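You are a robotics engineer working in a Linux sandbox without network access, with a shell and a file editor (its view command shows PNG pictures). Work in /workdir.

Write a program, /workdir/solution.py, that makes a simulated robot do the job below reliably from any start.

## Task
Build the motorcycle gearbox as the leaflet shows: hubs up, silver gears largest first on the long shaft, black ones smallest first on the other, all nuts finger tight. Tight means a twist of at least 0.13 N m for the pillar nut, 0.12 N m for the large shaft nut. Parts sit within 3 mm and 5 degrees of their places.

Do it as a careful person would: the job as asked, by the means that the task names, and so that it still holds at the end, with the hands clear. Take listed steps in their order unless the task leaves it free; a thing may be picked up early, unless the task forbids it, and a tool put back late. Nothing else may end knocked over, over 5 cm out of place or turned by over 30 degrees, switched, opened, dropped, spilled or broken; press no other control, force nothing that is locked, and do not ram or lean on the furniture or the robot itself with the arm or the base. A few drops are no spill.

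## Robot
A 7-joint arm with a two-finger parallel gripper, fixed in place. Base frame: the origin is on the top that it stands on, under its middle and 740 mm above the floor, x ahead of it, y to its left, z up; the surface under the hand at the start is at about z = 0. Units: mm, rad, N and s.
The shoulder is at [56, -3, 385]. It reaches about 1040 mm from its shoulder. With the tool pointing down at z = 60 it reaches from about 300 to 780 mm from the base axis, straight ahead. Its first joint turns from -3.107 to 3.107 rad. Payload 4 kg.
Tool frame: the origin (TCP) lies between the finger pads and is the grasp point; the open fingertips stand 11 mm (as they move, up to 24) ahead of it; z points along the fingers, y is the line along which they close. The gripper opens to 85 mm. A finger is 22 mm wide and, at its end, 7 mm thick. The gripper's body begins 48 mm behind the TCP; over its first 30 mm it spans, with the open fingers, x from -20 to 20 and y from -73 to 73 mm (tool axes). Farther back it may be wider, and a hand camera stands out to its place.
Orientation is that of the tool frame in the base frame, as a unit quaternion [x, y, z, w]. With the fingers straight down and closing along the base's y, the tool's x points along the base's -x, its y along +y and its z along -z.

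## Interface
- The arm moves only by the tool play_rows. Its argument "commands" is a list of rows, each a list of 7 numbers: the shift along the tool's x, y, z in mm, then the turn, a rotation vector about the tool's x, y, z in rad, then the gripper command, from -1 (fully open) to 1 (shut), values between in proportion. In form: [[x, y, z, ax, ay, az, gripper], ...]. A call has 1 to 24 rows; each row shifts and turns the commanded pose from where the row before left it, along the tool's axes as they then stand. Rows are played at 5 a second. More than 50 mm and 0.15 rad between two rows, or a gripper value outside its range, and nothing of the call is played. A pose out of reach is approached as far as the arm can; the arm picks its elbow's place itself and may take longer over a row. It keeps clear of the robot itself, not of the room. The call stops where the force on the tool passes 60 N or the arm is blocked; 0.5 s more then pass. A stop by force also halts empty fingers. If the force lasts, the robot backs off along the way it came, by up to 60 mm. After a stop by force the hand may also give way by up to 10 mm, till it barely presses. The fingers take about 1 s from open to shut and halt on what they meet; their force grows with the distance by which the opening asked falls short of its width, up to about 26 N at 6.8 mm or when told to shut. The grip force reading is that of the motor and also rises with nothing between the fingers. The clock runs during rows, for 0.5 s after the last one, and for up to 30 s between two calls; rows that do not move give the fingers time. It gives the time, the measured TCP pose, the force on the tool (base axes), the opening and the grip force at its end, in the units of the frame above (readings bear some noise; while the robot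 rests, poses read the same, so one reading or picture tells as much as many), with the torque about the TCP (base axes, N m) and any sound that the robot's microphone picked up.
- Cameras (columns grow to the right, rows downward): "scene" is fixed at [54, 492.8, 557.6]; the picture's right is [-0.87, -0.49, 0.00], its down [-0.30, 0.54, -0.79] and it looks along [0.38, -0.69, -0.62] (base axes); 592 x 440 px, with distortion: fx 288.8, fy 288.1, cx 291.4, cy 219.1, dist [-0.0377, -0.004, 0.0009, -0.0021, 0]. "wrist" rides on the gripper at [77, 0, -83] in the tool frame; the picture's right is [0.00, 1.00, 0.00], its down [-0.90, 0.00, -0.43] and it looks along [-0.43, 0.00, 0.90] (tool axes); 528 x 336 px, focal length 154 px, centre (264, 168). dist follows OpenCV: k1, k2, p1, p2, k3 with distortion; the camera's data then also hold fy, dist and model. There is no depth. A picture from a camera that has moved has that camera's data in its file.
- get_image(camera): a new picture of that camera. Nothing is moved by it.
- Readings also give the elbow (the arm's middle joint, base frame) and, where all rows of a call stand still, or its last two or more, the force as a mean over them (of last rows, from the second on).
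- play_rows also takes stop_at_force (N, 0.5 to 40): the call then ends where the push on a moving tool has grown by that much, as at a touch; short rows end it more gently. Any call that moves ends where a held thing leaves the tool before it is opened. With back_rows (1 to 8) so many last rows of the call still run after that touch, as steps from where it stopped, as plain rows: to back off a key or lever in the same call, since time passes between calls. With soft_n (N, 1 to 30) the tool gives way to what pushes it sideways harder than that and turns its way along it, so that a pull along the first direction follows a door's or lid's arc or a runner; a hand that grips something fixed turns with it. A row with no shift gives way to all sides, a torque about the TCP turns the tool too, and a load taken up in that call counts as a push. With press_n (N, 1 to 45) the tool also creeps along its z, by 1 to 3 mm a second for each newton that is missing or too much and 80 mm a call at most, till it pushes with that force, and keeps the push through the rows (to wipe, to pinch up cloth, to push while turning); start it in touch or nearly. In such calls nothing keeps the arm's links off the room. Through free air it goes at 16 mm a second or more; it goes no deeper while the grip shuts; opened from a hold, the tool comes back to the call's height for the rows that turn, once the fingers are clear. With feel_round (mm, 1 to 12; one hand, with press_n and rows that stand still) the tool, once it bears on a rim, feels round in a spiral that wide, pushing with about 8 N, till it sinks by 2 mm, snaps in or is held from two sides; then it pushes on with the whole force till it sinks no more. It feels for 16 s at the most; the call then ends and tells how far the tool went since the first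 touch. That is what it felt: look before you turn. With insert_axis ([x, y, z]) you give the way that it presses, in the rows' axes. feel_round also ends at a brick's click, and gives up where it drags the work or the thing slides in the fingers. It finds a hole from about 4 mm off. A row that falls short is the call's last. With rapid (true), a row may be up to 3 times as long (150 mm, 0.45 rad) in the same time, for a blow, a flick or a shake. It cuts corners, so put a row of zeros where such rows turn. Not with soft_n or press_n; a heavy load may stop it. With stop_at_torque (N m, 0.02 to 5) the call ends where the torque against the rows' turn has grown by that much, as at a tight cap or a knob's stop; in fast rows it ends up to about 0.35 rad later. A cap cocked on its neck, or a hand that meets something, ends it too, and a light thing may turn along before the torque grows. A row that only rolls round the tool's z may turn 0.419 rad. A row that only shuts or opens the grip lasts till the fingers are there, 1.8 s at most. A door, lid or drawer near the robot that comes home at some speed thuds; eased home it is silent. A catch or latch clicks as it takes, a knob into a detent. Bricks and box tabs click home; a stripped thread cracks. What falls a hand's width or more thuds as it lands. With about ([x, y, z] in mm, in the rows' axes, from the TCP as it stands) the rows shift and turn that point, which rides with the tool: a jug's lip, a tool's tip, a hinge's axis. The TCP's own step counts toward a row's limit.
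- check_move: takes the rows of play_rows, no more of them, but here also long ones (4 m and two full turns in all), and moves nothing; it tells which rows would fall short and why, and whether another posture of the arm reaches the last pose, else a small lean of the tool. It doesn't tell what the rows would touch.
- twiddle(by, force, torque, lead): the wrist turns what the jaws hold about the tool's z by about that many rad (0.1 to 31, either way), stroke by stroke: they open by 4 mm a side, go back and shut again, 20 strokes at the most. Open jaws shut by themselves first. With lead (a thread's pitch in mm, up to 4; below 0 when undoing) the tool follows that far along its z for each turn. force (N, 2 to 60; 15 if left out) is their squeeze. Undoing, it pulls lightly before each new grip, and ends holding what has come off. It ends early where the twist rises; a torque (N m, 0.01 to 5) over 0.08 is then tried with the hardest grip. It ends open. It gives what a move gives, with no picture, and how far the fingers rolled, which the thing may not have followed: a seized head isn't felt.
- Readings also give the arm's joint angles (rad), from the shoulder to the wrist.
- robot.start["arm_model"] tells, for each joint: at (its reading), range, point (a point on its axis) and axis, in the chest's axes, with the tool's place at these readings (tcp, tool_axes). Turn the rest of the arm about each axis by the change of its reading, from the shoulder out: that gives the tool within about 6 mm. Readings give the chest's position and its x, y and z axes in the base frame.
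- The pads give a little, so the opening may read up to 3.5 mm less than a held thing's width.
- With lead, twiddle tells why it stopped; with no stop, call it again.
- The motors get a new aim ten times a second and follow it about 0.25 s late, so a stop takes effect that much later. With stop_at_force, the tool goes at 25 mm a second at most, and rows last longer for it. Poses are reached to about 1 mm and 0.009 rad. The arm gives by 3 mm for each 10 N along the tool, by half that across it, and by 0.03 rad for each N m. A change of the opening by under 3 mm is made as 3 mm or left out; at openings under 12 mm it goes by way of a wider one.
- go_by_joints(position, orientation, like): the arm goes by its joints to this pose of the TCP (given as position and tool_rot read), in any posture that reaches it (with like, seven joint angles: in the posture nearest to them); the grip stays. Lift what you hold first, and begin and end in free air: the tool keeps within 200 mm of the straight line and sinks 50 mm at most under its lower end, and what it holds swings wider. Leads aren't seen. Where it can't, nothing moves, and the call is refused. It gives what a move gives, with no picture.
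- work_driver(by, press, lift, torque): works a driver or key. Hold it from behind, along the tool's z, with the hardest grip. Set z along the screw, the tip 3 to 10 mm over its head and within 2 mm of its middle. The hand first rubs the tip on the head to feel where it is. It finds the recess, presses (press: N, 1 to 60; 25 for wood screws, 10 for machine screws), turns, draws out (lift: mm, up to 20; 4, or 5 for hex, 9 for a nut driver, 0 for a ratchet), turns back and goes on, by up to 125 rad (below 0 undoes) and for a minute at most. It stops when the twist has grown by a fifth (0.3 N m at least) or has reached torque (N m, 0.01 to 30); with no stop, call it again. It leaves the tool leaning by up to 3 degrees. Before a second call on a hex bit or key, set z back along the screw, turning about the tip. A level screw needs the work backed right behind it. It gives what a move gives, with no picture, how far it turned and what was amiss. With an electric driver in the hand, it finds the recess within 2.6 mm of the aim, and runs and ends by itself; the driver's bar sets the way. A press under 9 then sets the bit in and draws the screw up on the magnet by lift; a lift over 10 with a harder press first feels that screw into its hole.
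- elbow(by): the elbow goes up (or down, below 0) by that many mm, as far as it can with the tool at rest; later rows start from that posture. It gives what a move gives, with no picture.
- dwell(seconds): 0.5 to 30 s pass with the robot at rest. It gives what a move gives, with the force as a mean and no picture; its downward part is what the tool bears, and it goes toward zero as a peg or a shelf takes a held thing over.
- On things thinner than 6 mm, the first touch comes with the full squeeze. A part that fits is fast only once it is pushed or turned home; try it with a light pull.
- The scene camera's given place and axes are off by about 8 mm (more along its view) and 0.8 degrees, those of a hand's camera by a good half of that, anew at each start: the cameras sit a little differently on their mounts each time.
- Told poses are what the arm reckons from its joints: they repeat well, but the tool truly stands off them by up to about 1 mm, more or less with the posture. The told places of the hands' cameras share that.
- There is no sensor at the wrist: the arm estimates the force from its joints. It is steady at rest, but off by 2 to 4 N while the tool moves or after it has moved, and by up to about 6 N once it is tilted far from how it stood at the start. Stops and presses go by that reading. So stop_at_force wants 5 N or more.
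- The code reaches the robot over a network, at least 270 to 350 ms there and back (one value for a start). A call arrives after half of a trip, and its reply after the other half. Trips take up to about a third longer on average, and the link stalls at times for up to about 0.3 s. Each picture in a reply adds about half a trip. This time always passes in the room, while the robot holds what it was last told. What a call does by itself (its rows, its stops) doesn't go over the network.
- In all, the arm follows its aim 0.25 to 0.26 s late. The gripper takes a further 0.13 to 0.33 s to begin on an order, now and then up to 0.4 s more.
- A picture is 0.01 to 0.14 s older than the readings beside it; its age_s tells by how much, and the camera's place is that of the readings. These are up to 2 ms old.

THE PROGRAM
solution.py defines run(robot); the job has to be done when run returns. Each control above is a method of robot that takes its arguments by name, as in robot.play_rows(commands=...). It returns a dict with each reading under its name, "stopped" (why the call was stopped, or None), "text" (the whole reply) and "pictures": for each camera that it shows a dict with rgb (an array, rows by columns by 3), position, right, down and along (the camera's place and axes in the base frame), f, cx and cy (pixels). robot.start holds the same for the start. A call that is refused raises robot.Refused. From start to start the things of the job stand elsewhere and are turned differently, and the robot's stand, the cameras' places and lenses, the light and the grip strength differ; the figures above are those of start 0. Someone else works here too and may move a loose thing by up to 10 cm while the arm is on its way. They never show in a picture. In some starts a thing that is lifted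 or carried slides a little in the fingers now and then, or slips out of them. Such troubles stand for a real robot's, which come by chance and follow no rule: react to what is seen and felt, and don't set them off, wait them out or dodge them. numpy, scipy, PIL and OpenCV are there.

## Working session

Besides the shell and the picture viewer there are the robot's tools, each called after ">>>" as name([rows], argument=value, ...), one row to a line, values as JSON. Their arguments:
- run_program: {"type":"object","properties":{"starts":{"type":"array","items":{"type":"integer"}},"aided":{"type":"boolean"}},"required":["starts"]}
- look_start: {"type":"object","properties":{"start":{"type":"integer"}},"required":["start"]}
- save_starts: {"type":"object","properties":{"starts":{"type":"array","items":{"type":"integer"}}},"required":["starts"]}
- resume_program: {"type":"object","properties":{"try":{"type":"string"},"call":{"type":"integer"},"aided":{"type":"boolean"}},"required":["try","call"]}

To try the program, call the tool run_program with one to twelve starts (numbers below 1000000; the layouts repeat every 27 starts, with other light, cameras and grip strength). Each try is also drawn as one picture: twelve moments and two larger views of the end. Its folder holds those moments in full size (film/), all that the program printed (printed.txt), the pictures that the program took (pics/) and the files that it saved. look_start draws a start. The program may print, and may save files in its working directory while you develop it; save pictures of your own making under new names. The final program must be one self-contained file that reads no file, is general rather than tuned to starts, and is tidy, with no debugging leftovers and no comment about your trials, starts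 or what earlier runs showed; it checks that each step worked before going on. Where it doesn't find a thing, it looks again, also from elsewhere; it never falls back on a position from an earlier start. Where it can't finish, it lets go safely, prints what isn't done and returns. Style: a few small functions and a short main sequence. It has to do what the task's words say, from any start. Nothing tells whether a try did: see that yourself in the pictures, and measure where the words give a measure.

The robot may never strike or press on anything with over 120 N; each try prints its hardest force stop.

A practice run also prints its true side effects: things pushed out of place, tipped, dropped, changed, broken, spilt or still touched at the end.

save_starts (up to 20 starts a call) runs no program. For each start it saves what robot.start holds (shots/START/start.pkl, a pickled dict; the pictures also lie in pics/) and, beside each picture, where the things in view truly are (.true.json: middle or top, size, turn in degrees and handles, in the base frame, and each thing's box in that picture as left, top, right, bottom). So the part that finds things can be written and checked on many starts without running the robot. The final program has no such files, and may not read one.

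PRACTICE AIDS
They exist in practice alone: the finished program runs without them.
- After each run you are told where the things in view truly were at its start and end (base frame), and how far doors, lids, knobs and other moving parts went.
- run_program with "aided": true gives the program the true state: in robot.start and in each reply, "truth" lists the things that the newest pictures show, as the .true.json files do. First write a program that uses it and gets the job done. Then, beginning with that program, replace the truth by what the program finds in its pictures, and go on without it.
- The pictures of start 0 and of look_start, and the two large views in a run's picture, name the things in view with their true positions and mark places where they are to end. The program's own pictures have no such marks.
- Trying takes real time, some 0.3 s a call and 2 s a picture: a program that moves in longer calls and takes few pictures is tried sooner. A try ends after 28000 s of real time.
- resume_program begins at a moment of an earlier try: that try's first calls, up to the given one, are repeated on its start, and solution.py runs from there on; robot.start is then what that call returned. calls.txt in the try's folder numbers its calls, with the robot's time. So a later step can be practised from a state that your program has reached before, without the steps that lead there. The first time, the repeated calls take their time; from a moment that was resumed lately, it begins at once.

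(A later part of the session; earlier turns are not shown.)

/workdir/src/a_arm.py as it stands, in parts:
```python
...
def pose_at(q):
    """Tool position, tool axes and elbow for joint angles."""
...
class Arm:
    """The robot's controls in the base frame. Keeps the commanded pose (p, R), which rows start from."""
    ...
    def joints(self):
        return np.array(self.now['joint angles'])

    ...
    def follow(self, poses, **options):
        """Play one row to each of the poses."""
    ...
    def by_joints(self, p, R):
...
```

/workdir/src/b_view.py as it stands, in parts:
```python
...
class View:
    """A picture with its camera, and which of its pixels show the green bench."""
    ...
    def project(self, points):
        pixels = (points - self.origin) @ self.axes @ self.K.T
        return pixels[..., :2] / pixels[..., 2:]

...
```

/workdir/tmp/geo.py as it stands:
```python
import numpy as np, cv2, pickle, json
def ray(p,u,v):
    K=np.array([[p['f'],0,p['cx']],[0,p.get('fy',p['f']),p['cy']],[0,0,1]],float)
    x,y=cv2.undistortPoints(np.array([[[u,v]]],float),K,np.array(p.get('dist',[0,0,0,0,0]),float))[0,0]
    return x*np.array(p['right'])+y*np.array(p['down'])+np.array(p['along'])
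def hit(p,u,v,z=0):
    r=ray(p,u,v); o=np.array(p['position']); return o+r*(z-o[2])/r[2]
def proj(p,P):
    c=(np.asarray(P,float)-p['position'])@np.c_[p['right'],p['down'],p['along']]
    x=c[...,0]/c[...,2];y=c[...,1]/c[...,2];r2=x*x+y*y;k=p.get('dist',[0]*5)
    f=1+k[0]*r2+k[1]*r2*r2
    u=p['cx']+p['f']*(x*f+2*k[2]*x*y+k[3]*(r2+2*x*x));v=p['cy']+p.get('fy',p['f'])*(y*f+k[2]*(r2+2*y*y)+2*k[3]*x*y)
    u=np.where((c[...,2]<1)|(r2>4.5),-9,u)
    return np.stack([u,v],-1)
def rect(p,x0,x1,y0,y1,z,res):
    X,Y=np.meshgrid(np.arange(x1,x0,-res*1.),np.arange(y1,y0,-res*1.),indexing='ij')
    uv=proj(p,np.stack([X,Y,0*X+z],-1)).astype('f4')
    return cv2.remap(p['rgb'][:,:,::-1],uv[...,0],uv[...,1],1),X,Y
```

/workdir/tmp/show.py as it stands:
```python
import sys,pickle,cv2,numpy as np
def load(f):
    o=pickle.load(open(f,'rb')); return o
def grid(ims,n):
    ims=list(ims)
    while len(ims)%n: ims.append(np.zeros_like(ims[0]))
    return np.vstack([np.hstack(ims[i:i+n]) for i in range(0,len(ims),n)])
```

View /workdir/tmp/a.png

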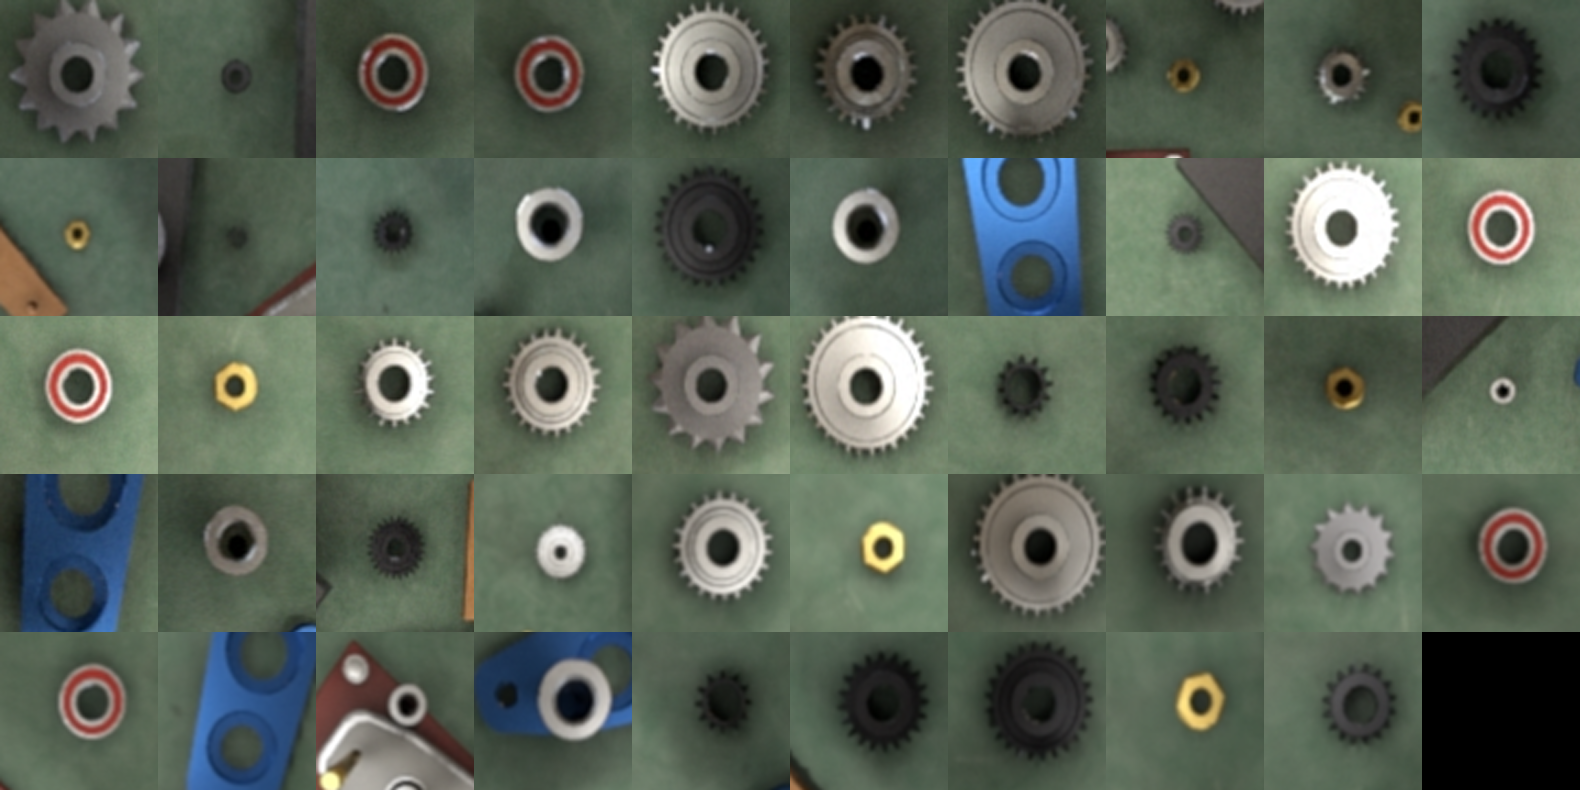

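>>> run_program(starts=[109,111,114,115,116,118,120,124,126], aided=true)

```text
start 109: the program ran to its end; ended at 201 s after 93 calls; force stops 0; side effects: none; picture: runs/019_start109/film.png
truly, at the start (base frame, mm): largest silver gear middle [324.0, -270.0, 9.0], turned -103.0 degrees; smallest black gear middle [360.0, -159.0, 9.0], turned 23.0 degrees; large silver gear middle [163.0, -307.0, 9.0], turned 89.0 degrees; small black gear middle [755.0, 52.0, 9.0], turned -89.0 degrees; large black gear middle [469.0, 40.0, 9.0], turned 115.0 degrees; smallest silver gear middle [88.0, -376.0, 9.0], turned -122.0 degrees; largest black gear middle [191.0, 126.0, 9.0], turned 127.0 degrees; pillar sleeve middle [584.0, 194.0, 38.0], turned 64.0 degrees; red shaft bearing middle [434.0, -52.0, 5.0], turned -91.0 degrees; pillar sleeve middle [514.0, 200.0, 38.0], turned 147.0 degrees; red shaft bearing middle [106.0, -237.0, 5.0], turned -74.0 degrees; bearing bridge middle [608.0, 258.0, 6.0], turned -69.0 degrees; front sprocket middle [313.0, -498.0, 8.0], turned 40.0 degrees; pillar nut middle [797.0, 176.0, 6.0], turned -102.0 degrees; pillar nut middle [248.0, -232.0, 6.0], turned 104.0 degrees; large shaft nut middle [213.0, -362.0, 6.0], turned 139.0 degrees
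truly, at the end (base frame, mm): largest silver gear middle [324.0, -270.0, 9.0], turned -103.0 degrees; smallest black gear middle [360.0, -159.0, 9.0], turned 23.0 degrees; large silver gear middle [163.0, -307.0, 9.0], turned 89.0 degrees; small black gear middle [755.0, 52.0, 9.0], turned -89.0 degrees; large black gear middle [469.0, 40.0, 9.0], turned 115.0 degrees; smallest silver gear middle [88.0, -376.0, 9.0], turned -122.0 degrees; largest black gear middle [191.0, 126.0, 9.0], turned 127.0 degrees; pillar sleeve middle [584.0, 194.0, 38.0], turned 64.0 degrees; red shaft bearing middle [434.0, -52.0, 5.0], turned -91.0 degrees; pillar sleeve middle [514.0, 200.0, 38.0], turned 147.0 degrees; red shaft bearing middle [106.0, -237.0, 5.0], turned -74.0 degrees; bearing bridge middle [608.0, 258.0, 6.0], turned -69.0 degrees; front sprocket middle [313.0, -498.0, 8.0], turned 40.0 degrees; pillar nut middle [797.0, 176.0, 6.0], turned -102.0 degrees; pillar nut middle [248.0, -232.0, 6.0], turned 104.0 degrees; large shaft nut middle [213.0, -362.0, 6.0], turned 139.0 degrees
clock 200.1 cpu 7.139339028

start 111: the program ran to its end; ended at 188 s after 85 calls; force stops 0; side effects: none; picture: runs/019_start111/film.png
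truly, at the start (base frame, mm): largest silver gear middle [612.0, 255.0, 9.0], turned -120.0 degrees; smallest black gear middle [176.0, 360.0, 9.0], turned -140.0 degrees; large silver gear middle [411.0, 85.0, 9.0], turned -164.0 degrees; small black gear middle [314.0, 377.0, 9.0], turned 4.0 degrees; small silver gear middle [492.0, 295.0, 9.0], turned 124.0 degrees; large black gear middle [-11.0, 441.0, 9.0], turned 3.0 degrees; smallest silver gear middle [708.0, 290.0, 9.0], turned 8.0 degrees; largest black gear middle [229.0, 86.0, 9.0], turned 97.0 degrees; pillar sleeve middle [244.0, 301.0, 44.0], turned 23.0 degrees; red shaft bearing middle [687.0, 487.0, 5.0], turned -93.0 degrees; pillar sleeve middle [-166.0, 330.0, 38.0], turned -82.0 degrees; red shaft bearing middle [650.0, 334.0, 5.0], turned 20.0 degrees; bearing bridge middle [28.0, 286.0, 6.0], turned 91.0 degrees; front sprocket middle [574.0, 519.0, 8.0], turned -23.0 degrees; pillar nut middle [111.0, 287.0, 6.0], turned -20.0 degrees; pillar nut middle [551.0, 403.0, 6.0], turned 68.0 degrees
truly, at the end (base frame, mm): largest silver gear middle [612.0, 255.0, 9.0], turned -120.0 degrees; smallest black gear middle [176.0, 360.0, 9.0], turned -140.0 degrees; large silver gear middle [411.0, 85.0, 9.0], turned -164.0 degrees; small black gear middle [314.0, 377.0, 9.0], turned 4.0 degrees; small silver gear middle [492.0, 295.0, 9.0], turned 124.0 degrees; large black gear middle [-11.0, 441.0, 9.0], turned 3.0 degrees; smallest silver gear middle [708.0, 290.0, 9.0], turned 8.0 degrees; largest black gear middle [229.0, 86.0, 9.0], turned 97.0 degrees; pillar sleeve middle [244.0, 301.0, 44.0], turned 23.0 degrees; red shaft bearing middle [687.0, 487.0, 5.0], turned -93.0 degrees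; pillar sleeve middle [-166.0, 330.0, 38.0], turned -82.0 degrees; red shaft bearing middle [650.0, 334.0, 5.0], turned 20.0 degrees; bearing bridge middle [28.0, 286.0, 6.0], turned 91.0 degrees; front sprocket middle [574.0, 519.0, 8.0], turned -23.0 degrees; pillar nut middle [111.0, 287.0, 6.0], turned -20.0 degrees; pillar nut middle [551.0, 403.0, 6.0], turned 68.0 degrees
clock 186.9 cpu 7.428869194

start 114: the program ran to its end; ended at 177 s after 76 calls; force stops 0; side effects: none; picture: runs/019_start114/film.png
truly, at the start (base frame, mm): largest silver gear middle [373.0, -263.0, 9.0], turned 0.0 degrees; smallest black gear middle [441.0, 305.0, 9.0], turned 159.0 degrees; large silver gear middle [352.0, 29.0, 9.0], turned 165.0 degrees; small black gear middle [246.0, 444.0, 9.0], turned -86.0 degrees; small silver gear middle [243.0, -97.0, 9.0], turned -174.0 degrees; large black gear middle [443.0, 518.0, 9.0], turned 150.0 degrees; smallest silver gear middle [201.0, -311.0, 9.0], turned -157.0 degrees; largest black gear middle [204.0, 304.0, 9.0], turned -123.0 degrees; pillar sleeve middle [139.0, 415.0, 38.0], turned 144.0 degrees; red shaft bearing middle [357.0, 123.0, 5.0], turned -118.0 degrees; pillar sleeve middle [376.0, 583.0, 38.0], turned -17.0 degrees; red shaft bearing middle [332.0, -360.0, 5.0], turned 101.0 degrees; bearing bridge middle [317.0, 319.0, 6.0], turned -75.0 degrees; front sprocket middle [486.0, -180.0, 8.0], turned -5.0 degrees; pillar nut middle [95.0, 375.0, 6.0], turned 97.0 degrees; pillar nut middle [419.0, -57.0, 6.0], turned 65.0 degrees
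truly, at the end (base frame, mm): largest silver gear middle [373.0, -263.0, 9.0], turned 0.0 degrees; smallest black gear middle [441.0, 305.0, 9.0], turned 159.0 degrees; large silver gear middle [352.0, 29.0, 9.0], turned 165.0 degrees; small black gear middle [246.0, 444.0, 9.0], turned -86.0 degrees; small silver gear middle [243.0, -97.0, 9.0], turned -174.0 degrees; large black gear middle [443.0, 518.0, 9.0], turned 150.0 degrees; smallest silver gear middle [201.0, -311.0, 9.0], turned -157.0 degrees; largest black gear middle [204.0, 304.0, 9.0], turned -123.0 degrees; pillar sleeve middle [139.0, 415.0, 38.0], turned 144.0 degrees; red shaft bearing middle [357.0, 123.0, 5.0], turned -118.0 degrees; pillar sleeve middle [376.0, 583.0, 38.0], turned -17.0 degrees; red shaft bearing middle [332.0, -360.0, 5.0], turned 101.0 degrees; bearing bridge middle [317.0, 319.0, 6.0], turned -75.0 degrees; front sprocket middle [486.0, -180.0, 8.0], turned -5.0 degrees; pillar nut middle [95.0, 375.0, 6.0], turned 97.0 degrees; pillar nut middle [419.0, -57.0, 6.0], turned 65.0 degrees
clock 176.2 cpu 6.519528057

start 115: the program ran to its end; ended at 190 s after 85 calls; force stops 0; side effects: none; picture: runs/019_start115/film.png
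truly, at the start (base frame, mm): largest silver gear middle [307.0, -245.0, 9.0], turned -16.0 degrees; smallest black gear middle [284.0, 82.0, 9.0], turned 152.0 degrees; large silver gear middle [149.0, -154.0, 9.0], turned 48.0 degrees; small black gear middle [386.0, -87.0, 9.0], turned 65.0 degrees; small silver gear middle [352.0, -165.0, 9.0], turned -124.0 degrees; large black gear middle [335.0, 173.0, 9.0], turned 131.0 degrees; smallest silver gear middle [179.0, -299.0, 9.0], turned -84.0 degrees; largest black gear middle [554.0, 122.0, 9.0], turned 55.0 degrees; pillar sleeve middle [682.0, 29.0, 9.0], turned 73.0 degrees; red shaft bearing middle [456.0, -118.0, 5.0], turned -108.0 degrees; pillar sleeve middle [357.0, 115.0, 38.0], turned 49.0 degrees; red shaft bearing middle [59.0, -251.0, 5.0], turned -9.0 degrees; bearing bridge middle [579.0, 2.0, 6.0], turned -131.0 degrees; front sprocket middle [228.0, -392.0, 8.0], turned -44.0 degrees; pillar nut middle [433.0, 79.0, 6.0], turned 50.0 degrees; pillar nut middle [102.0, -446.0, 6.0], turned 79.0 degrees
truly, at the end (base frame, mm): largest silver gear middle [307.0, -245.0, 9.0], turned -16.0 degrees; smallest black gear middle [284.0, 82.0, 9.0], turned 152.0 degrees; large silver gear middle [149.0, -154.0, 9.0], turned 48.0 degrees; small black gear middle [386.0, -87.0, 9.0], turned 65.0 degrees; small silver gear middle [352.0, -165.0, 9.0], turned -124.0 degrees; large black gear middle [335.0, 173.0, 9.0], turned 131.0 degrees; smallest silver gear middle [179.0, -299.0, 9.0], turned -84.0 degrees; largest black gear middle [554.0, 122.0, 9.0], turned 55.0 degrees; pillar sleeve middle [682.0, 29.0, 9.0], turned 73.0 degrees; red shaft bearing middle [456.0, -118.0, 5.0], turned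 -108.0 degrees; pillar sleeve middle [357.0, 115.0, 38.0], turned 49.0 degrees; red shaft bearing middle [59.0, -251.0, 5.0], turned -9.0 degrees; bearing bridge middle [579.0, 2.0, 6.0], turned -131.0 degrees; front sprocket middle [228.0, -392.0, 8.0], turned -44.0 degrees; pillar nut middle [433.0, 79.0, 6.0], turned 50.0 degrees; pillar nut middle [102.0, -446.0, 6.0], turned 79.0 degrees
clock 189.3 cpu 7.396532961

start 116: the program ran to its end; ended at 214 s after 89 calls; force stops 0; side effects: none; picture: runs/019_start116/film.png
truly, at the start (base frame, mm): largest silver gear middle [41.0, -250.0, 9.0], turned -113.0 degrees; smallest black gear middle [506.0, 311.0, 9.0], turned 144.0 degrees; large silver gear middle [450.0, 85.0, 9.0], turned -127.0 degrees; small black gear middle [365.0, 305.0, 9.0], turned -163.0 degrees; small silver gear middle [413.0, -103.0, 9.0], turned -104.0 degrees; large black gear middle [762.0, 262.0, 9.0], turned -107.0 degrees; smallest silver gear middle [170.0, -319.0, 9.0], turned 85.0 degrees; largest black gear middle [274.0, 198.0, 9.0], turned -43.0 degrees; pillar sleeve middle [598.0, 14.0, 38.0], turned 25.0 degrees; red shaft bearing middle [493.0, -122.0, 5.0], turned -165.0 degrees; pillar sleeve middle [349.0, 122.0, 38.0], turned -163.0 degrees; red shaft bearing middle [340.0, -403.0, 5.0], turned 54.0 degrees; bearing bridge middle [784.0, 109.0, 6.0], turned 33.0 degrees; front sprocket middle [147.0, -182.0, 8.0], turned 175.0 degrees; pillar nut middle [535.0, 82.0, 6.0], turned 28.0 degrees; pillar nut middle [386.0, -170.0, 6.0], turned 134.0 degrees
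truly, at the end (base frame, mm): largest silver gear middle [41.0, -250.0, 9.0], turned -113.0 degrees; smallest black gear middle [506.0, 311.0, 9.0], turned 144.0 degrees; large silver gear middle [450.0, 85.0, 9.0], turned -127.0 degrees; small black gear middle [365.0, 305.0, 9.0], turned -163.0 degrees; small silver gear middle [413.0, -103.0, 9.0], turned -104.0 degrees; large black gear middle [762.0, 262.0, 9.0], turned -107.0 degrees; smallest silver gear middle [170.0, -319.0, 9.0], turned 85.0 degrees; largest black gear middle [274.0, 198.0, 9.0], turned -43.0 degrees; pillar sleeve middle [598.0, 14.0, 38.0], turned 25.0 degrees; red shaft bearing middle [493.0, -122.0, 5.0], turned -165.0 degrees; pillar sleeve middle [349.0, 122.0, 38.0], turned -163.0 degrees; red shaft bearing middle [340.0, -403.0, 5.0], turned 54.0 degrees; bearing bridge middle [784.0, 109.0, 6.0], turned 33.0 degrees; front sprocket middle [147.0, -182.0, 8.0], turned 175.0 degrees; pillar nut middle [535.0, 82.0, 6.0], turned 28.0 degrees; pillar nut middle [386.0, -170.0, 6.0], turned 134.0 degrees
clock 213.8 cpu 7.289716261

start 118: the program ran to its end; ended at 189 s after 80 calls; force stops 0; side effects: none; picture: runs/019_start118/film.png
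truly, at the start (base frame, mm): largest silver gear middle [180.0, -224.0, 9.0], turned -133.0 degrees; smallest black gear middle [348.0, 139.0, 9.0], turned 65.0 degrees; large silver gear middle [308.0, -32.0, 9.0], turned 102.0 degrees; small black gear middle [534.0, 461.0, 9.0], turned 88.0 degrees; small silver gear middle [433.0, 144.0, 9.0], turned -108.0 degrees; large black gear middle [84.0, 482.0, 9.0], turned -90.0 degrees; smallest silver gear middle [403.0, -314.0, 9.0], turned 22.0 degrees; largest black gear middle [230.0, 524.0, 9.0], turned -132.0 degrees; pillar sleeve middle [421.0, 421.0, 50.0], turned 98.0 degrees; red shaft bearing middle [436.0, 2.0, 5.0], turned -124.0 degrees; pillar sleeve middle [485.0, 417.0, 10.0], turned 77.0 degrees; red shaft bearing middle [410.0, -113.0, 5.0], turned -79.0 degrees; bearing bridge middle [377.0, 369.0, 6.0], turned -137.0 degrees; front sprocket middle [316.0, -161.0, 8.0], turned -55.0 degrees; pillar nut middle [392.0, 222.0, 6.0], turned 172.0 degrees; pillar nut middle [208.0, -316.0, 6.0], turned -53.0 degrees
truly, at the end (base frame, mm): largest silver gear middle [180.0, -224.0, 9.0], turned -133.0 degrees; smallest black gear middle [348.0, 139.0, 9.0], turned 65.0 degrees; large silver gear middle [308.0, -32.0, 9.0], turned 102.0 degrees; small black gear middle [534.0, 461.0, 9.0], turned 88.0 degrees; small silver gear middle [433.0, 144.0, 9.0], turned -108.0 degrees; large black gear middle [84.0, 482.0, 9.0], turned -90.0 degrees; smallest silver gear middle [403.0, -314.0, 9.0], turned 22.0 degrees; largest black gear middle [230.0, 524.0, 9.0], turned -132.0 degrees; pillar sleeve middle [421.0, 421.0, 50.0], turned 98.0 degrees; red shaft bearing middle [436.0, 2.0, 5.0],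 turned -124.0 degrees; pillar sleeve middle [485.0, 417.0, 10.0], turned 77.0 degrees; red shaft bearing middle [410.0, -113.0, 5.0], turned -79.0 degrees; bearing bridge middle [377.0, 369.0, 6.0], turned -137.0 degrees; front sprocket middle [316.0, -161.0, 8.0], turned -55.0 degrees; pillar nut middle [392.0, 222.0, 6.0], turned 172.0 degrees; pillar nut middle [208.0, -316.0, 6.0], turned -53.0 degrees
clock 188.3 cpu 6.60233878

start 120: the program ran to its end; ended at 210 s after 93 calls; force stops 0; side effects: none; picture: runs/019_start120/film.png
truly, at the start (base frame, mm): largest silver gear middle [389.0, 410.0, 9.0], turned 31.0 degrees; smallest black gear middle [-75.0, 341.0, 9.0], turned -164.0 degrees; large silver gear middle [776.0, 203.0, 9.0], turned -72.0 degrees; small black gear middle [57.0, 434.0, 9.0], turned -177.0 degrees; small silver gear middle [378.0, 104.0, 9.0], turned -110.0 degrees; large black gear middle [221.0, 232.0, 9.0], turned 163.0 degrees; smallest silver gear middle [851.0, 227.0, 9.0], turned 69.0 degrees; largest black gear middle [182.0, 93.0, 9.0], turned -78.0 degrees; pillar sleeve middle [292.0, 365.0, 38.0], turned 29.0 degrees; red shaft bearing middle [567.0, 321.0, 5.0], turned -26.0 degrees; pillar sleeve middle [134.0, 247.0, 9.0], turned -6.0 degrees; red shaft bearing middle [651.0, 395.0, 5.0], turned -76.0 degrees; bearing bridge middle [179.0, 314.0, 6.0], turned 2.0 degrees; front sprocket middle [686.0, 473.0, 8.0], turned -86.0 degrees; pillar nut middle [266.0, 411.0, 6.0], turned 24.0 degrees; pillar nut middle [740.0, 268.0, 6.0], turned 141.0 degrees
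truly, at the end (base frame, mm): largest silver gear middle [389.0, 410.0, 9.0], turned 31.0 degrees; smallest black gear middle [-75.0, 341.0, 9.0], turned -164.0 degrees; large silver gear middle [776.0, 203.0, 9.0], turned -72.0 degrees; small black gear middle [57.0, 434.0, 9.0], turned -177.0 degrees; small silver gear middle [378.0, 104.0, 9.0], turned -110.0 degrees; large black gear middle [221.0, 232.0, 9.0], turned 163.0 degrees; smallest silver gear middle [851.0, 227.0, 9.0], turned 69.0 degrees; largest black gear middle [182.0, 93.0, 9.0], turned -78.0 degrees; pillar sleeve middle [292.0, 365.0, 38.0], turned 29.0 degrees; red shaft bearing middle [567.0, 321.0, 5.0], turned -26.0 degrees; pillar sleeve middle [134.0, 247.0, 9.0], turned -6.0 degrees; red shaft bearing middle [651.0, 395.0, 5.0], turned -76.0 degrees; bearing bridge middle [179.0, 314.0, 6.0], turned 2.0 degrees; front sprocket middle [686.0, 473.0, 8.0], turned -86.0 degrees; pillar nut middle [266.0, 411.0, 6.0], turned 24.0 degrees; pillar nut middle [740.0, 268.0, 6.0], turned 141.0 degrees
clock 209.6 cpu 7.475540722

start 124: the program ran to its end; ended at 187 s after 84 calls; force stops 0; side effects: none; picture: runs/019_start124/film.png
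truly, at the start (base frame, mm): largest silver gear middle [242.0, -147.0, 9.0], turned -172.0 degrees; smallest black gear middle [402.0, -206.0, 9.0], turned 126.0 degrees; large silver gear middle [496.0, -53.0, 9.0], turned 12.0 degrees; small black gear middle [679.0, -384.0, 9.0], turned 55.0 degrees; small silver gear middle [500.0, -332.0, 9.0], turned -56.0 degrees; large black gear middle [892.0, -486.0, 9.0], turned 57.0 degrees; smallest silver gear middle [190.0, -231.0, 9.0], turned -125.0 degrees; largest black gear middle [987.0, -44.0, 9.0], turned -113.0 degrees; pillar sleeve middle [910.0, -191.0, 38.0], turned 90.0 degrees; red shaft bearing middle [168.0, -327.0, 5.0], turned 161.0 degrees; pillar sleeve middle [863.0, -175.0, 38.0], turned -42.0 degrees; red shaft bearing middle [326.0, -220.0, 5.0], turned -147.0 degrees; bearing bridge middle [716.0, -297.0, 6.0], turned 12.0 degrees; front sprocket middle [338.0, -346.0, 8.0], turned 73.0 degrees; pillar nut middle [590.0, -89.0, 6.0], turned -179.0 degrees; pillar nut middle [342.0, -147.0, 6.0], turned -78.0 degrees
truly, at the end (base frame, mm): largest silver gear middle [242.0, -147.0, 9.0], turned -172.0 degrees; smallest black gear middle [402.0, -206.0, 9.0], turned 126.0 degrees; large silver gear middle [496.0, -53.0, 9.0], turned 12.0 degrees; small black gear middle [679.0, -384.0, 9.0], turned 55.0 degrees; small silver gear middle [500.0, -332.0, 9.0], turned -56.0 degrees; large black gear middle [892.0, -486.0, 9.0], turned 57.0 degrees; smallest silver gear middle [190.0, -231.0, 9.0], turned -125.0 degrees; largest black gear middle [987.0, -44.0, 9.0], turned -113.0 degrees; pillar sleeve middle [910.0, -191.0, 38.0], turned 90.0 degrees; red shaft bearing middle [168.0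, -327.0, 5.0], turned 161.0 degrees; pillar sleeve middle [863.0, -175.0, 38.0], turned -42.0 degrees; red shaft bearing middle [326.0, -220.0, 5.0], turned -147.0 degrees; bearing bridge middle [716.0, -297.0, 6.0], turned 12.0 degrees; front sprocket middle [338.0, -346.0, 8.0], turned 73.0 degrees; pillar nut middle [590.0, -89.0, 6.0], turned -179.0 degrees; pillar nut middle [342.0, -147.0, 6.0], turned -78.0 degrees
clock 186.7 cpu 6.877454659

start 126: the program ran to its end; ended at 195 s after 91 calls; force stops 0; side effects: none; picture: runs/019_start126/film.png
truly, at the start (base frame, mm): largest silver gear middle [217.0, -241.0, 9.0], turned -173.0 degrees; smallest black gear middle [539.0, 54.0, 9.0], turned 54.0 degrees; large silver gear middle [230.0, -97.0, 9.0], turned 31.0 degrees; small black gear middle [425.0, 336.0, 9.0], turned 165.0 degrees; small silver gear middle [288.0, -19.0, 9.0], turned -125.0 degrees; large black gear middle [620.0, 23.0, 9.0], turned 29.0 degrees; smallest silver gear middle [372.0, -44.0, 9.0], turned 8.0 degrees; largest black gear middle [369.0, 292.0, 9.0], turned -50.0 degrees; pillar sleeve middle [925.0, 335.0, 9.0], turned 42.0 degrees; red shaft bearing middle [488.0, -57.0, 5.0], turned 123.0 degrees; pillar sleeve middle [713.0, 88.0, 38.0], turned 126.0 degrees; red shaft bearing middle [584.0, -38.0, 5.0], turned -85.0 degrees; bearing bridge middle [595.0, 321.0, 6.0], turned -48.0 degrees; front sprocket middle [454.0, -266.0, 8.0], turned -61.0 degrees; pillar nut middle [328.0, 132.0, 6.0], turned 83.0 degrees; pillar nut middle [517.0, -106.0, 6.0], turned -60.0 degrees
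truly, at the end (base frame, mm): largest silver gear middle [217.0, -241.0, 9.0], turned -173.0 degrees; smallest black gear middle [539.0, 54.0, 9.0], turned 54.0 degrees; large silver gear middle [230.0, -97.0, 9.0], turned 31.0 degrees; small black gear middle [425.0, 336.0, 9.0], turned 165.0 degrees; small silver gear middle [288.0, -19.0, 9.0], turned -125.0 degrees; large black gear middle [620.0, 23.0, 9.0], turned 29.0 degrees; smallest silver gear middle [372.0, -44.0, 9.0], turned 8.0 degrees; largest black gear middle [369.0, 292.0, 9.0], turned -50.0 degrees; pillar sleeve middle [925.0, 335.0, 9.0], turned 42.0 degrees; red shaft bearing middle [488.0, -57.0, 5.0], turned 123.0 degrees; pillar sleeve middle [713.0, 88.0, 38.0], turned 126.0 degrees; red shaft bearing middle [584.0, -38.0, 5.0], turned -85.0 degrees; bearing bridge middle [595.0, 321.0, 6.0], turned -48.0 degrees; front sprocket middle [454.0, -266.0, 8.0], turned -61.0 degrees; pillar nut middle [328.0, 132.0, 6.0], turned 83.0 degrees; pillar nut middle [517.0, -106.0, 6.0], turned -60.0 degrees
clock 194.1 cpu 8.212066656
```

```bash
cd /workdir; grep -E "NO LOOK|FAILED" runs/019_*/log.txt | cut -c1-300; python - <<'E'
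import sys; sys.path.insert(0,'/workdir/tmp')
from show import *
exec(open('src/a_arm.py').read()+open('src/b_view.py').read())
ims=[]
for s in (109, 111, 114, 115, 116, 118, 120, 124, 126):
    D=load(f'runs/019_start{s}/data.pkl'); row=[]
    for v in D['views']:
        if isinstance(v['tag'],tuple):
            V=View(v['pic']); u=V.project(np.array(v['tag'][1]))
            im=cv2.getRectSubPix(v['pic']['rgb'],(72,72),(float(u[0]),float(u[1])))
            row.append(cv2.resize(im[...,::-1],(104,104),interpolation=cv2.INTER_CUBIC))
    while len(row)<17: row.append(row[0]*0)
    ims+=row[:17]
cv2.imwrite('tmp/a.png',grid(ims,17))
E
```

```text
runs/019_start115/log.txt:  FAILED [-0.61  0.81  0.01  0.83 -0.01  1.5   0.01] gripper_width: 0.0
```

View /workdir/tmp/a.png

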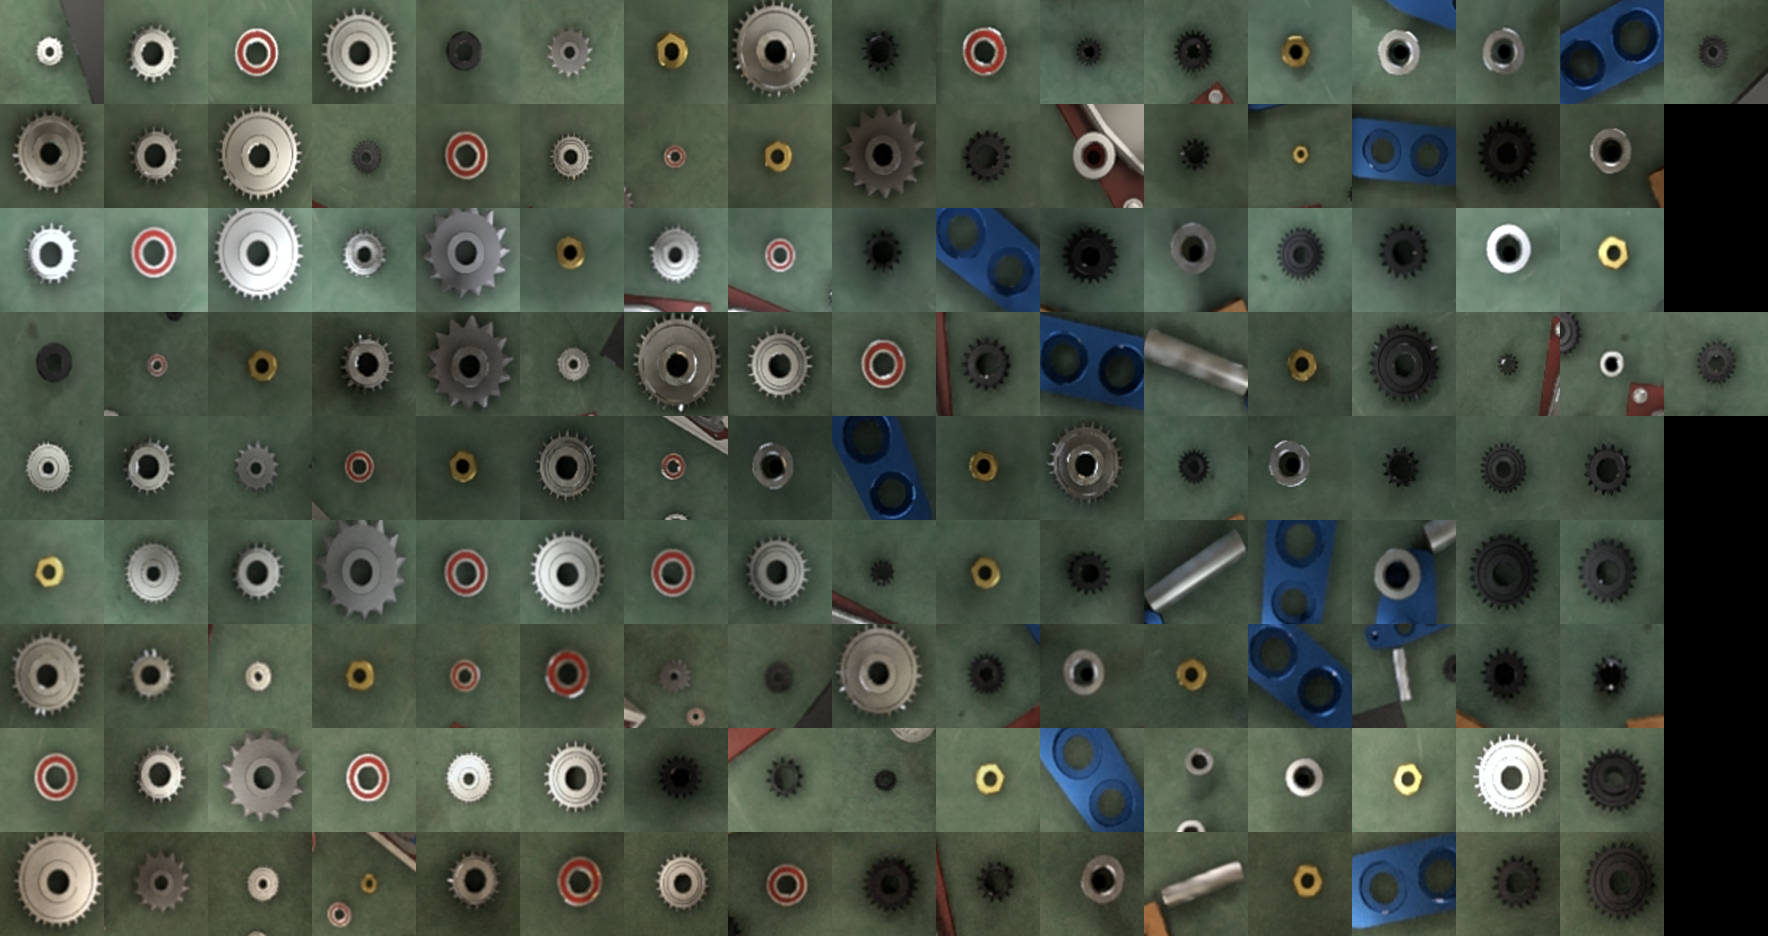

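```bash
cd /workdir; grep -B3 -A9 FAILED runs/019_start115/log.txt | cut -c1-250; cat runs/019_start115/calls.txt | sed -n 55,70p; cat tmp/dense.py | head -60; cat tmp/lay.py | head -20
```

```text
  travel n=0 gap=34 t=4.0 dq=[ 0.5  0.7 -0.1 -0.9 -0.   0.2  0. ] err=[ 0.01  0.    0.02 -0.01 -0.02  0.01  0.01]
look survey [796. 128.   0.] head=0 lean=0 d=420
  by rows 1
  FAILED [-0.61  0.81  0.01  0.83 -0.01  1.5   0.01] gripper_width: 0.0
grip_force: 15.9
joint angles: [-0.628, 0.785, 0.0, 0.853, -0.01, 1.517, -0.01]
elbow: [298.2, -178.8, 682.1]
joints allow a turn about the tool's z of: [3.316, -3.316]
chest position: [-0.1, 0.2, 384.8]
chest axes: [[1.0, 0.0, 0.0003], [0.0, 1.0, -0.0001], [-0.0003, 0.0001, 1.0]]
look survey [748.  40.   0.] head=0 lean=0 d=420
  travel n=0 gap=34 t=2.9 dq=[ 0.7  0.   0.   0.   0.  -0.1  0. ] err=[-0.02 -0.   -0.03 -0.    0.02  0.   -0.  ]
look survey [476. 504.   0.] head=0 lean=0 d=420
55 130.6 s get_image
56 135.3 s play_rows
57 135.7 s get_image
58 143.1 s go_by_joints
59 143.5 s get_image
60 146.6 s go_by_joints
61 147.0 s get_image
62 148.9 s go_by_joints
63 149.3 s get_image
64 152.5 s go_by_joints
65 152.9 s get_image
66 155.2 s go_by_joints
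67 161.6 s go_by_joints
68 163.2 s go_by_joints
69 163.6 s get_image
70 168.3 s go_by_joints
from cal import *
import time
def green(im):
    s=cv2.GaussianBlur(im,(0,0),1.2)+4; l=np.log(s); a=l[...,1]-l[...,0]; b=l[...,1]-l[...,2]
    return a,b
def table_mask(v):
    a,b=green(v.im); sel=(a>0.03)&(b>0.05); a0,b0=np.median(a[sel]),np.median(b[sel])
    return (a>a0*.5)&(b>b0*.5)&(b<b0*1.6)
def dense(vs,k,centre,free,res=2.,half=330,perview=False,sig=(5,4,3,2,2,2,2,2,2,2,2,2)):
    X,Y=np.meshgrid(np.arange(-half,half,res)+centre[0],np.arange(-half,half,res)+centre[1]); P=np.stack([X,Y,0*X],-1)
    L=[np.log(v.im.sum(2)+10) for v in vs]; M=[cv2.erode(table_mask(v).astype('u1'),np.ones((7,7)),borderValue=0).astype('f4') for v in vs]
    n=len(vs); off=np.zeros((n,2))
    for s in sig:
        I=[];W=[];D=[]
        for v,l,m,o in zip(vs,L,M,off):
            Q=P+[*o,0]
            uv=v.proj(Q,k).astype('f4'); oo,C=v.cam(k); dep=(Q-oo)@C[:,2]; dist=np.linalg.norm(Q-oo,axis=-1)
            w=cv2.remap(m,uv[...,0],uv[...,1],1)*(dep>10)*(dist<2*oo[2]); w=w.astype('f4'); g=cv2.remap(l,uv[...,0],uv[...,1],1)
            def nb(q): return cv2.GaussianBlur(g*w,(0,0),q/res)/(cv2.GaussianBlur(w,(0,0),q/res)+1e-4)
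            I.append(np.clip(nb(s)-nb(s*4),-.05,.05)); W.append((cv2.GaussianBlur(w,(0,0),2*s/res)>.9)*w)
            d=[]
            ray=(Q-oo)@C
            for j in np.flatnonzero(free):
                kk=k.copy();kk[j]+=.1; o2,C2=v.cam(kk); r=ray*[1,1,(1+kk[6]/1000)/(1+k[6]/1000)]@C2.T
                d.append(((o2+r*(-o2[2]/r[...,2:]))-Q)[...,:2]/.1)
            D.append(np.stack(d,-1))
        I,W,D=np.array(I),np.array(W),np.array(D); Ws=W.sum(0)+1e-6
        T=(W*I).sum(0)/Ws; G=np.array([np.stack(np.gradient(i,res)[::-1],-1) for i in I]); G=(W[...,None]*G).sum(0)/Ws[...,None]
        J=(D*G[None,...,None]).sum(-2)
        if perview:
            J=np.concatenate([J,np.zeros(J.shape[:-1]+(2*n,),'f4')],-1)
            for i in range(n): J[i,...,free.sum()+2*i:free.sum()+2*i+2]=-G
        J=J-(W[...,None]*J).sum(0)/Ws[...,None]; sel=(W>.9)&(Ws>1.5); J=J[sel]; r=(I-T)[sel]
        H=J.T@J; g=J.T@r
        if perview:
            lam=r.var()*30/0.5**2; idx=np.arange(free.sum(),len(H)); H[idx,idx]+=lam; g[idx]-=lam*off.ravel()
        st=np.linalg.solve(H,g)*1.3; k=k.copy(); k[free]+=st[:free.sum()]
        if perview: off+=st[free.sum():].reshape(n,2)
    return k,off,r.std()/I[sel].std()
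if __name__=='__main__':
    for s in (13,67,94):
        vs=[V(load(f'runs/006_start{s}/b{i}.pkl')) for i in range(18)]
        for name,sub,fr in (('all+f',vs,7),('all',vs,6),('vert',vs[:14],6),('few',[vs[i] for i in (0,3,5,8,11,13)],6),('low',vs[1:14:2],6)):
            t=time.time(); k,off,q=dense(sub,np.zeros(7),(390,-36),np.arange(7)<fr,res=3.); print(s,name,k,round(q,3),round(time.time()-t,1))
            if name=='all': np.save(f'tmp/k{s}.npy',k)
import sys; sys.path.insert(0,'tmp')
from geo import *; from show import grid
import glob
def truth(s):
    out={}
    for f in glob.glob(f'shots/{s}/pics/*.true.json'):
        d=json.load(open(f)); d=d if isinstance(d,list) else d.get('things',d)
        for x in d: out[(x['name'],tuple(x['centre']))]=x
    return list(out.values())
if __name__=='__main__':
  ims=[]
  for s in range(27):
    o=pickle.load(open(f'shots/{s}/start.pkl','rb')); p=o['pictures']['scene']
    im,X,Y=rect(p,-600,1100,-1000,1000,0,8); w,_,_=rect(o['pictures']['wrist'],-600,1100,-1000,1000,0,8)
    im=np.where(im.sum(2,keepdims=True)==0,w,im).copy()
    T=truth(s); P=np.array([t['centre'] for t in T]); az=np.degrees(np.arctan2(P[:,1],P[:,0]-60)); r=np.hypot(P[:,0]-60,P[:,1])
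    d=np.hypot(*(P[:,None,:2]-P[None,:,:2]).T)-(np.array([t['size'][1] for t in T])[:,None]+np.array([t['size'][1] for t in T]))/2; d[np.diag_indices(len(P))]=999
    q=o['position']; print(s,len(T),'az',az.min().round(),az.max().round(),'r',r.min().round(),r.max().round(),'gap',np.sort(d.min(0))[::2][:3].round(),'hand az',round(np.degrees(np.arctan2(q[1],q[0]-60))),round(np.hypot(q[0]-60,q[1])),q[2])
    for c in P: cv2.circle(im,(int((1000-c[1])/8),int((1100-c[0])/8)),1,(0,255,255),-1)
    cv2.circle(im,(125,130),3,(0,0,255),-1); cv2.circle(im,(int((1000-q[1])/8),int((1100-q[0])/8)),3,(255,0,255),1); cv2.putText(im,str(s),(2,14),0,.5,(255,255,255)); ims.append(im)
```

```bash
cd /workdir; sed -n 1,22p runs/019_start115/calls.txt; sed -n 1,22p runs/019_start115/log.txt | cut -c1-200; ls runs/019_start115/pics | head -5; cat runs/019_start115/printed.txt
```

```text
1 1.9 s play_rows
2 3.0 s play_rows
3 3.3 s get_image
4 10.4 s go_by_joints
5 10.8 s get_image
6 13.4 s go_by_joints
7 15.6 s go_by_joints
8 15.9 s get_image
9 19.0 s go_by_joints
10 19.3 s get_image
11 22.4 s go_by_joints
12 22.7 s get_image
13 25.6 s go_by_joints
14 28.1 s go_by_joints
15 28.5 s get_image
16 31.6 s go_by_joints
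17 34.3 s go_by_joints
18 34.6 s get_image
19 38.3 s go_by_joints
20 38.7 s get_image
21 42.0 s go_by_joints
22 43.0 s play_rows
look survey [332. -96.   0.] head=0 lean=0 d=420
  travel n=0 gap=37 t=7.4 dq=[ 0.7 -0.4 -0.1  0.6  0.  -0.2  2. ] err=[-0.05  0.   -0.04 -0.   -0.    0.    0.02]
look survey [348. 224.   0.] head=0 lean=0 d=420
  travel n=0 gap=34 t=5.2 dq=[ 1.1  0.2  0.  -0.2  0.  -0.  -0. ] err=[-0.05  0.01 -0.06 -0.01  0.01  0.01 -0.01]
look survey [596.  -8.   0.] head=0 lean=0 d=420
  travel n=0 gap=34 t=3.4 dq=[-0.6  0.4  0.1 -0.5 -0.   0.1  0. ] err=[ 0.    0.    0.01 -0.   -0.    0.    0.01]
look survey [580. 352.   0.] head=0 lean=0 d=420
  travel n=0 gap=48 t=3.4 dq=[ 0.6  0.2 -0.  -0.4  0.   0.1 -0. ] err=[-0.01  0.   -0.01 -0.01  0.    0.01 -0.  ]
look survey [ 500. -320.    0.] head=0 lean=0 d=420
  travel n=0 gap=34 t=5.7 dq=[-1.2 -0.2  0.   0.3 -0.  -0.1  0. ] err=[ 0.    0.    0.01 -0.   -0.01  0.01  0.01]
look survey [ -76. -280.    0.] head=0 lean=0 d=420
  travel n=0 gap=34 t=6.2 dq=[-1.4 -0.5 -0.   0.7  0.  -0.1 -0. ] err=[ 0.1  -0.    0.1   0.    0.01  0.   -0.  ]
look survey [ 164. -608.    0.] head=0 lean=0 d=420
  travel n=0 gap=34 t=4.0 dq=[ 0.5  0.7 -0.1 -0.9 -0.   0.2  0. ] err=[ 0.01  0.    0.02 -0.01 -0.02  0.01  0.01]
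look survey [796. 128.   0.] head=0 lean=0 d=420
  by rows 1
  FAILED [-0.61  0.81  0.01  0.83 -0.01  1.5   0.01] gripper_width: 0.0
grip_force: 15.9
joint angles: [-0.628, 0.785, 0.0, 0.853, -0.01, 1.517, -0.01]
elbow: [298.2, -178.8, 682.1]
joints allow a turn about the tool's z of: [3.316, -3.316]
chest position: [-0.1, 0.2, 384.8]
000_scene.json
000_scene.png
000_wrist.json
000_wrist.png
003_wrist.json
clock 189.3 cpu 7.396532961
```

```bash
cd /workdir; cat runs/019_start115/pics/000_scene.json | tr -d ' \n' | cut -c1-300; echo; cp solution.py tmp/sol_collect.py; cat src/a_arm.py > solution.py; cat >> solution.py <<'E'
def run(robot):
    a=Arm(robot); a.opening=0; s=a.joints(); print(s)
    goal=np.array([.17,.81,0,.83,0,1.5,0])
    for q in ([-0.61,0.81,0.01,0.83,-0.01,1.5,0.01],):
        p,R,_=pose_at(np.array(q)); print(p.round(1), a.by_joints(p,R)); print(a.now['text'][:700])
        print(a.follow([(p,R)])); print(a.now['text'][:700])
E
```

```text
{"position":[402.5,493.2,716.4],"right":[-0.9385,-0.3453,0.0],"down":[-0.2518,0.6844,-0.6842],"along":[0.2362,-0.6421,-0.7293],"f":267.7,"cx":291.4,"cy":219.1,"fy":267.0,"dist":[-0.0377,-0.004,0.0009,-0.0021,0],"model":"radial","age_s":0.027}
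```

>>> resume_program(try="019_start115", call=20)

```text
start 115: the program ran to its end; ended at 43 s after 2 calls; force stops 0; side effects: none; picture: runs/020_start115/film.png
truly, at the start (base frame, mm): largest silver gear middle [307.0, -245.0, 9.0], turned -16.0 degrees; smallest black gear middle [284.0, 82.0, 9.0], turned 152.0 degrees; large silver gear middle [149.0, -154.0, 9.0], turned 48.0 degrees; small black gear middle [386.0, -87.0, 9.0], turned 65.0 degrees; small silver gear middle [352.0, -165.0, 9.0], turned -124.0 degrees; large black gear middle [335.0, 173.0, 9.0], turned 131.0 degrees; smallest silver gear middle [179.0, -299.0, 9.0], turned -84.0 degrees; largest black gear middle [554.0, 122.0, 9.0], turned 55.0 degrees; pillar sleeve middle [682.0, 29.0, 9.0], turned 73.0 degrees; red shaft bearing middle [456.0, -118.0, 5.0], turned -108.0 degrees; pillar sleeve middle [357.0, 115.0, 38.0], turned 49.0 degrees; red shaft bearing middle [59.0, -251.0, 5.0], turned -9.0 degrees; bearing bridge middle [579.0, 2.0, 6.0], turned -131.0 degrees; front sprocket middle [228.0, -392.0, 8.0], turned -44.0 degrees; pillar nut middle [433.0, 79.0, 6.0], turned 50.0 degrees; pillar nut middle [102.0, -446.0, 6.0], turned 79.0 degrees
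truly, at the end (base frame, mm): largest silver gear middle [307.0, -245.0, 9.0], turned -16.0 degrees; smallest black gear middle [284.0, 82.0, 9.0], turned 152.0 degrees; large silver gear middle [149.0, -154.0, 9.0], turned 48.0 degrees; small black gear middle [386.0, -87.0, 9.0], turned 65.0 degrees; small silver gear middle [352.0, -165.0, 9.0], turned -124.0 degrees; large black gear middle [335.0, 173.0, 9.0], turned 131.0 degrees; smallest silver gear middle [179.0, -299.0, 9.0], turned -84.0 degrees; largest black gear middle [554.0, 122.0, 9.0], turned 55.0 degrees; pillar sleeve middle [682.0, 29.0, 9.0], turned 73.0 degrees; red shaft bearing middle [456.0, -118.0, 5.0], turned -108.0 degrees; pillar sleeve middle [357.0, 115.0, 38.0], turned 49.0 degrees; red shaft bearing middle [59.0, -251.0, 5.0], turned -9.0 degrees; bearing bridge middle [579.0, 2.0, 6.0], turned -131.0 degrees; front sprocket middle [228.0, -392.0, 8.0], turned -44.0 degrees; pillar nut middle [433.0, 79.0, 6.0], turned 50.0 degrees; pillar nut middle [102.0, -446.0, 6.0], turned 79.0 degrees
[-1.393  0.602  0.023  1.243 -0.017  1.3    0.014]
[ 566.5 -355.8  343.8] False
clock: 41.8
position: [560.0, -357.8, 346.7]
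tool_rot: [0.947, -0.318, 0.034, 0.0]
force: [-22.8, 5.4, 2.7]
moment: [-0.73, -2.57, -1.06]
gripper_width: 0.0
grip_force: 16.7
joint angles: [-0.634, 0.738, -0.002, 0.962, -0.019, 1.377, -0.012]
elbow: [285.0, -171.9, 696.1]
chest position: [-0.1, 0.3, 384.8]
chest axes: [[1.0, 0.0001, 0.0003], [-0.0001, 1.0, -0.0001], [-0.0003, 0.0001, 1.0]]
False
clock: 42.9
position: [554.6, -352.4, 354.6]
tool_rot: [0.95, -0.312, -0.002, -0.01]
force: [-39.7, 13.5, -9.6]
moment: [-0.9, -3.26, -1.93]
gripper_width: 0.0
grip_force: 15.9
joint angles: [-0.632, 0.784, -0.003, 0.85, -0.016, 1.52, -0.005]
elbow: [295.9, -180.2, 683.1]
joints allow a turn about the tool's z of: [3.316, -3.142]
chest position: [-0.1, 0.2, 384.8]
chest axes: [[1.0, 0.0, 0.0003], [0.0, 1.0, 0.0], [-0.0003, 0.0, 1.0]]
```

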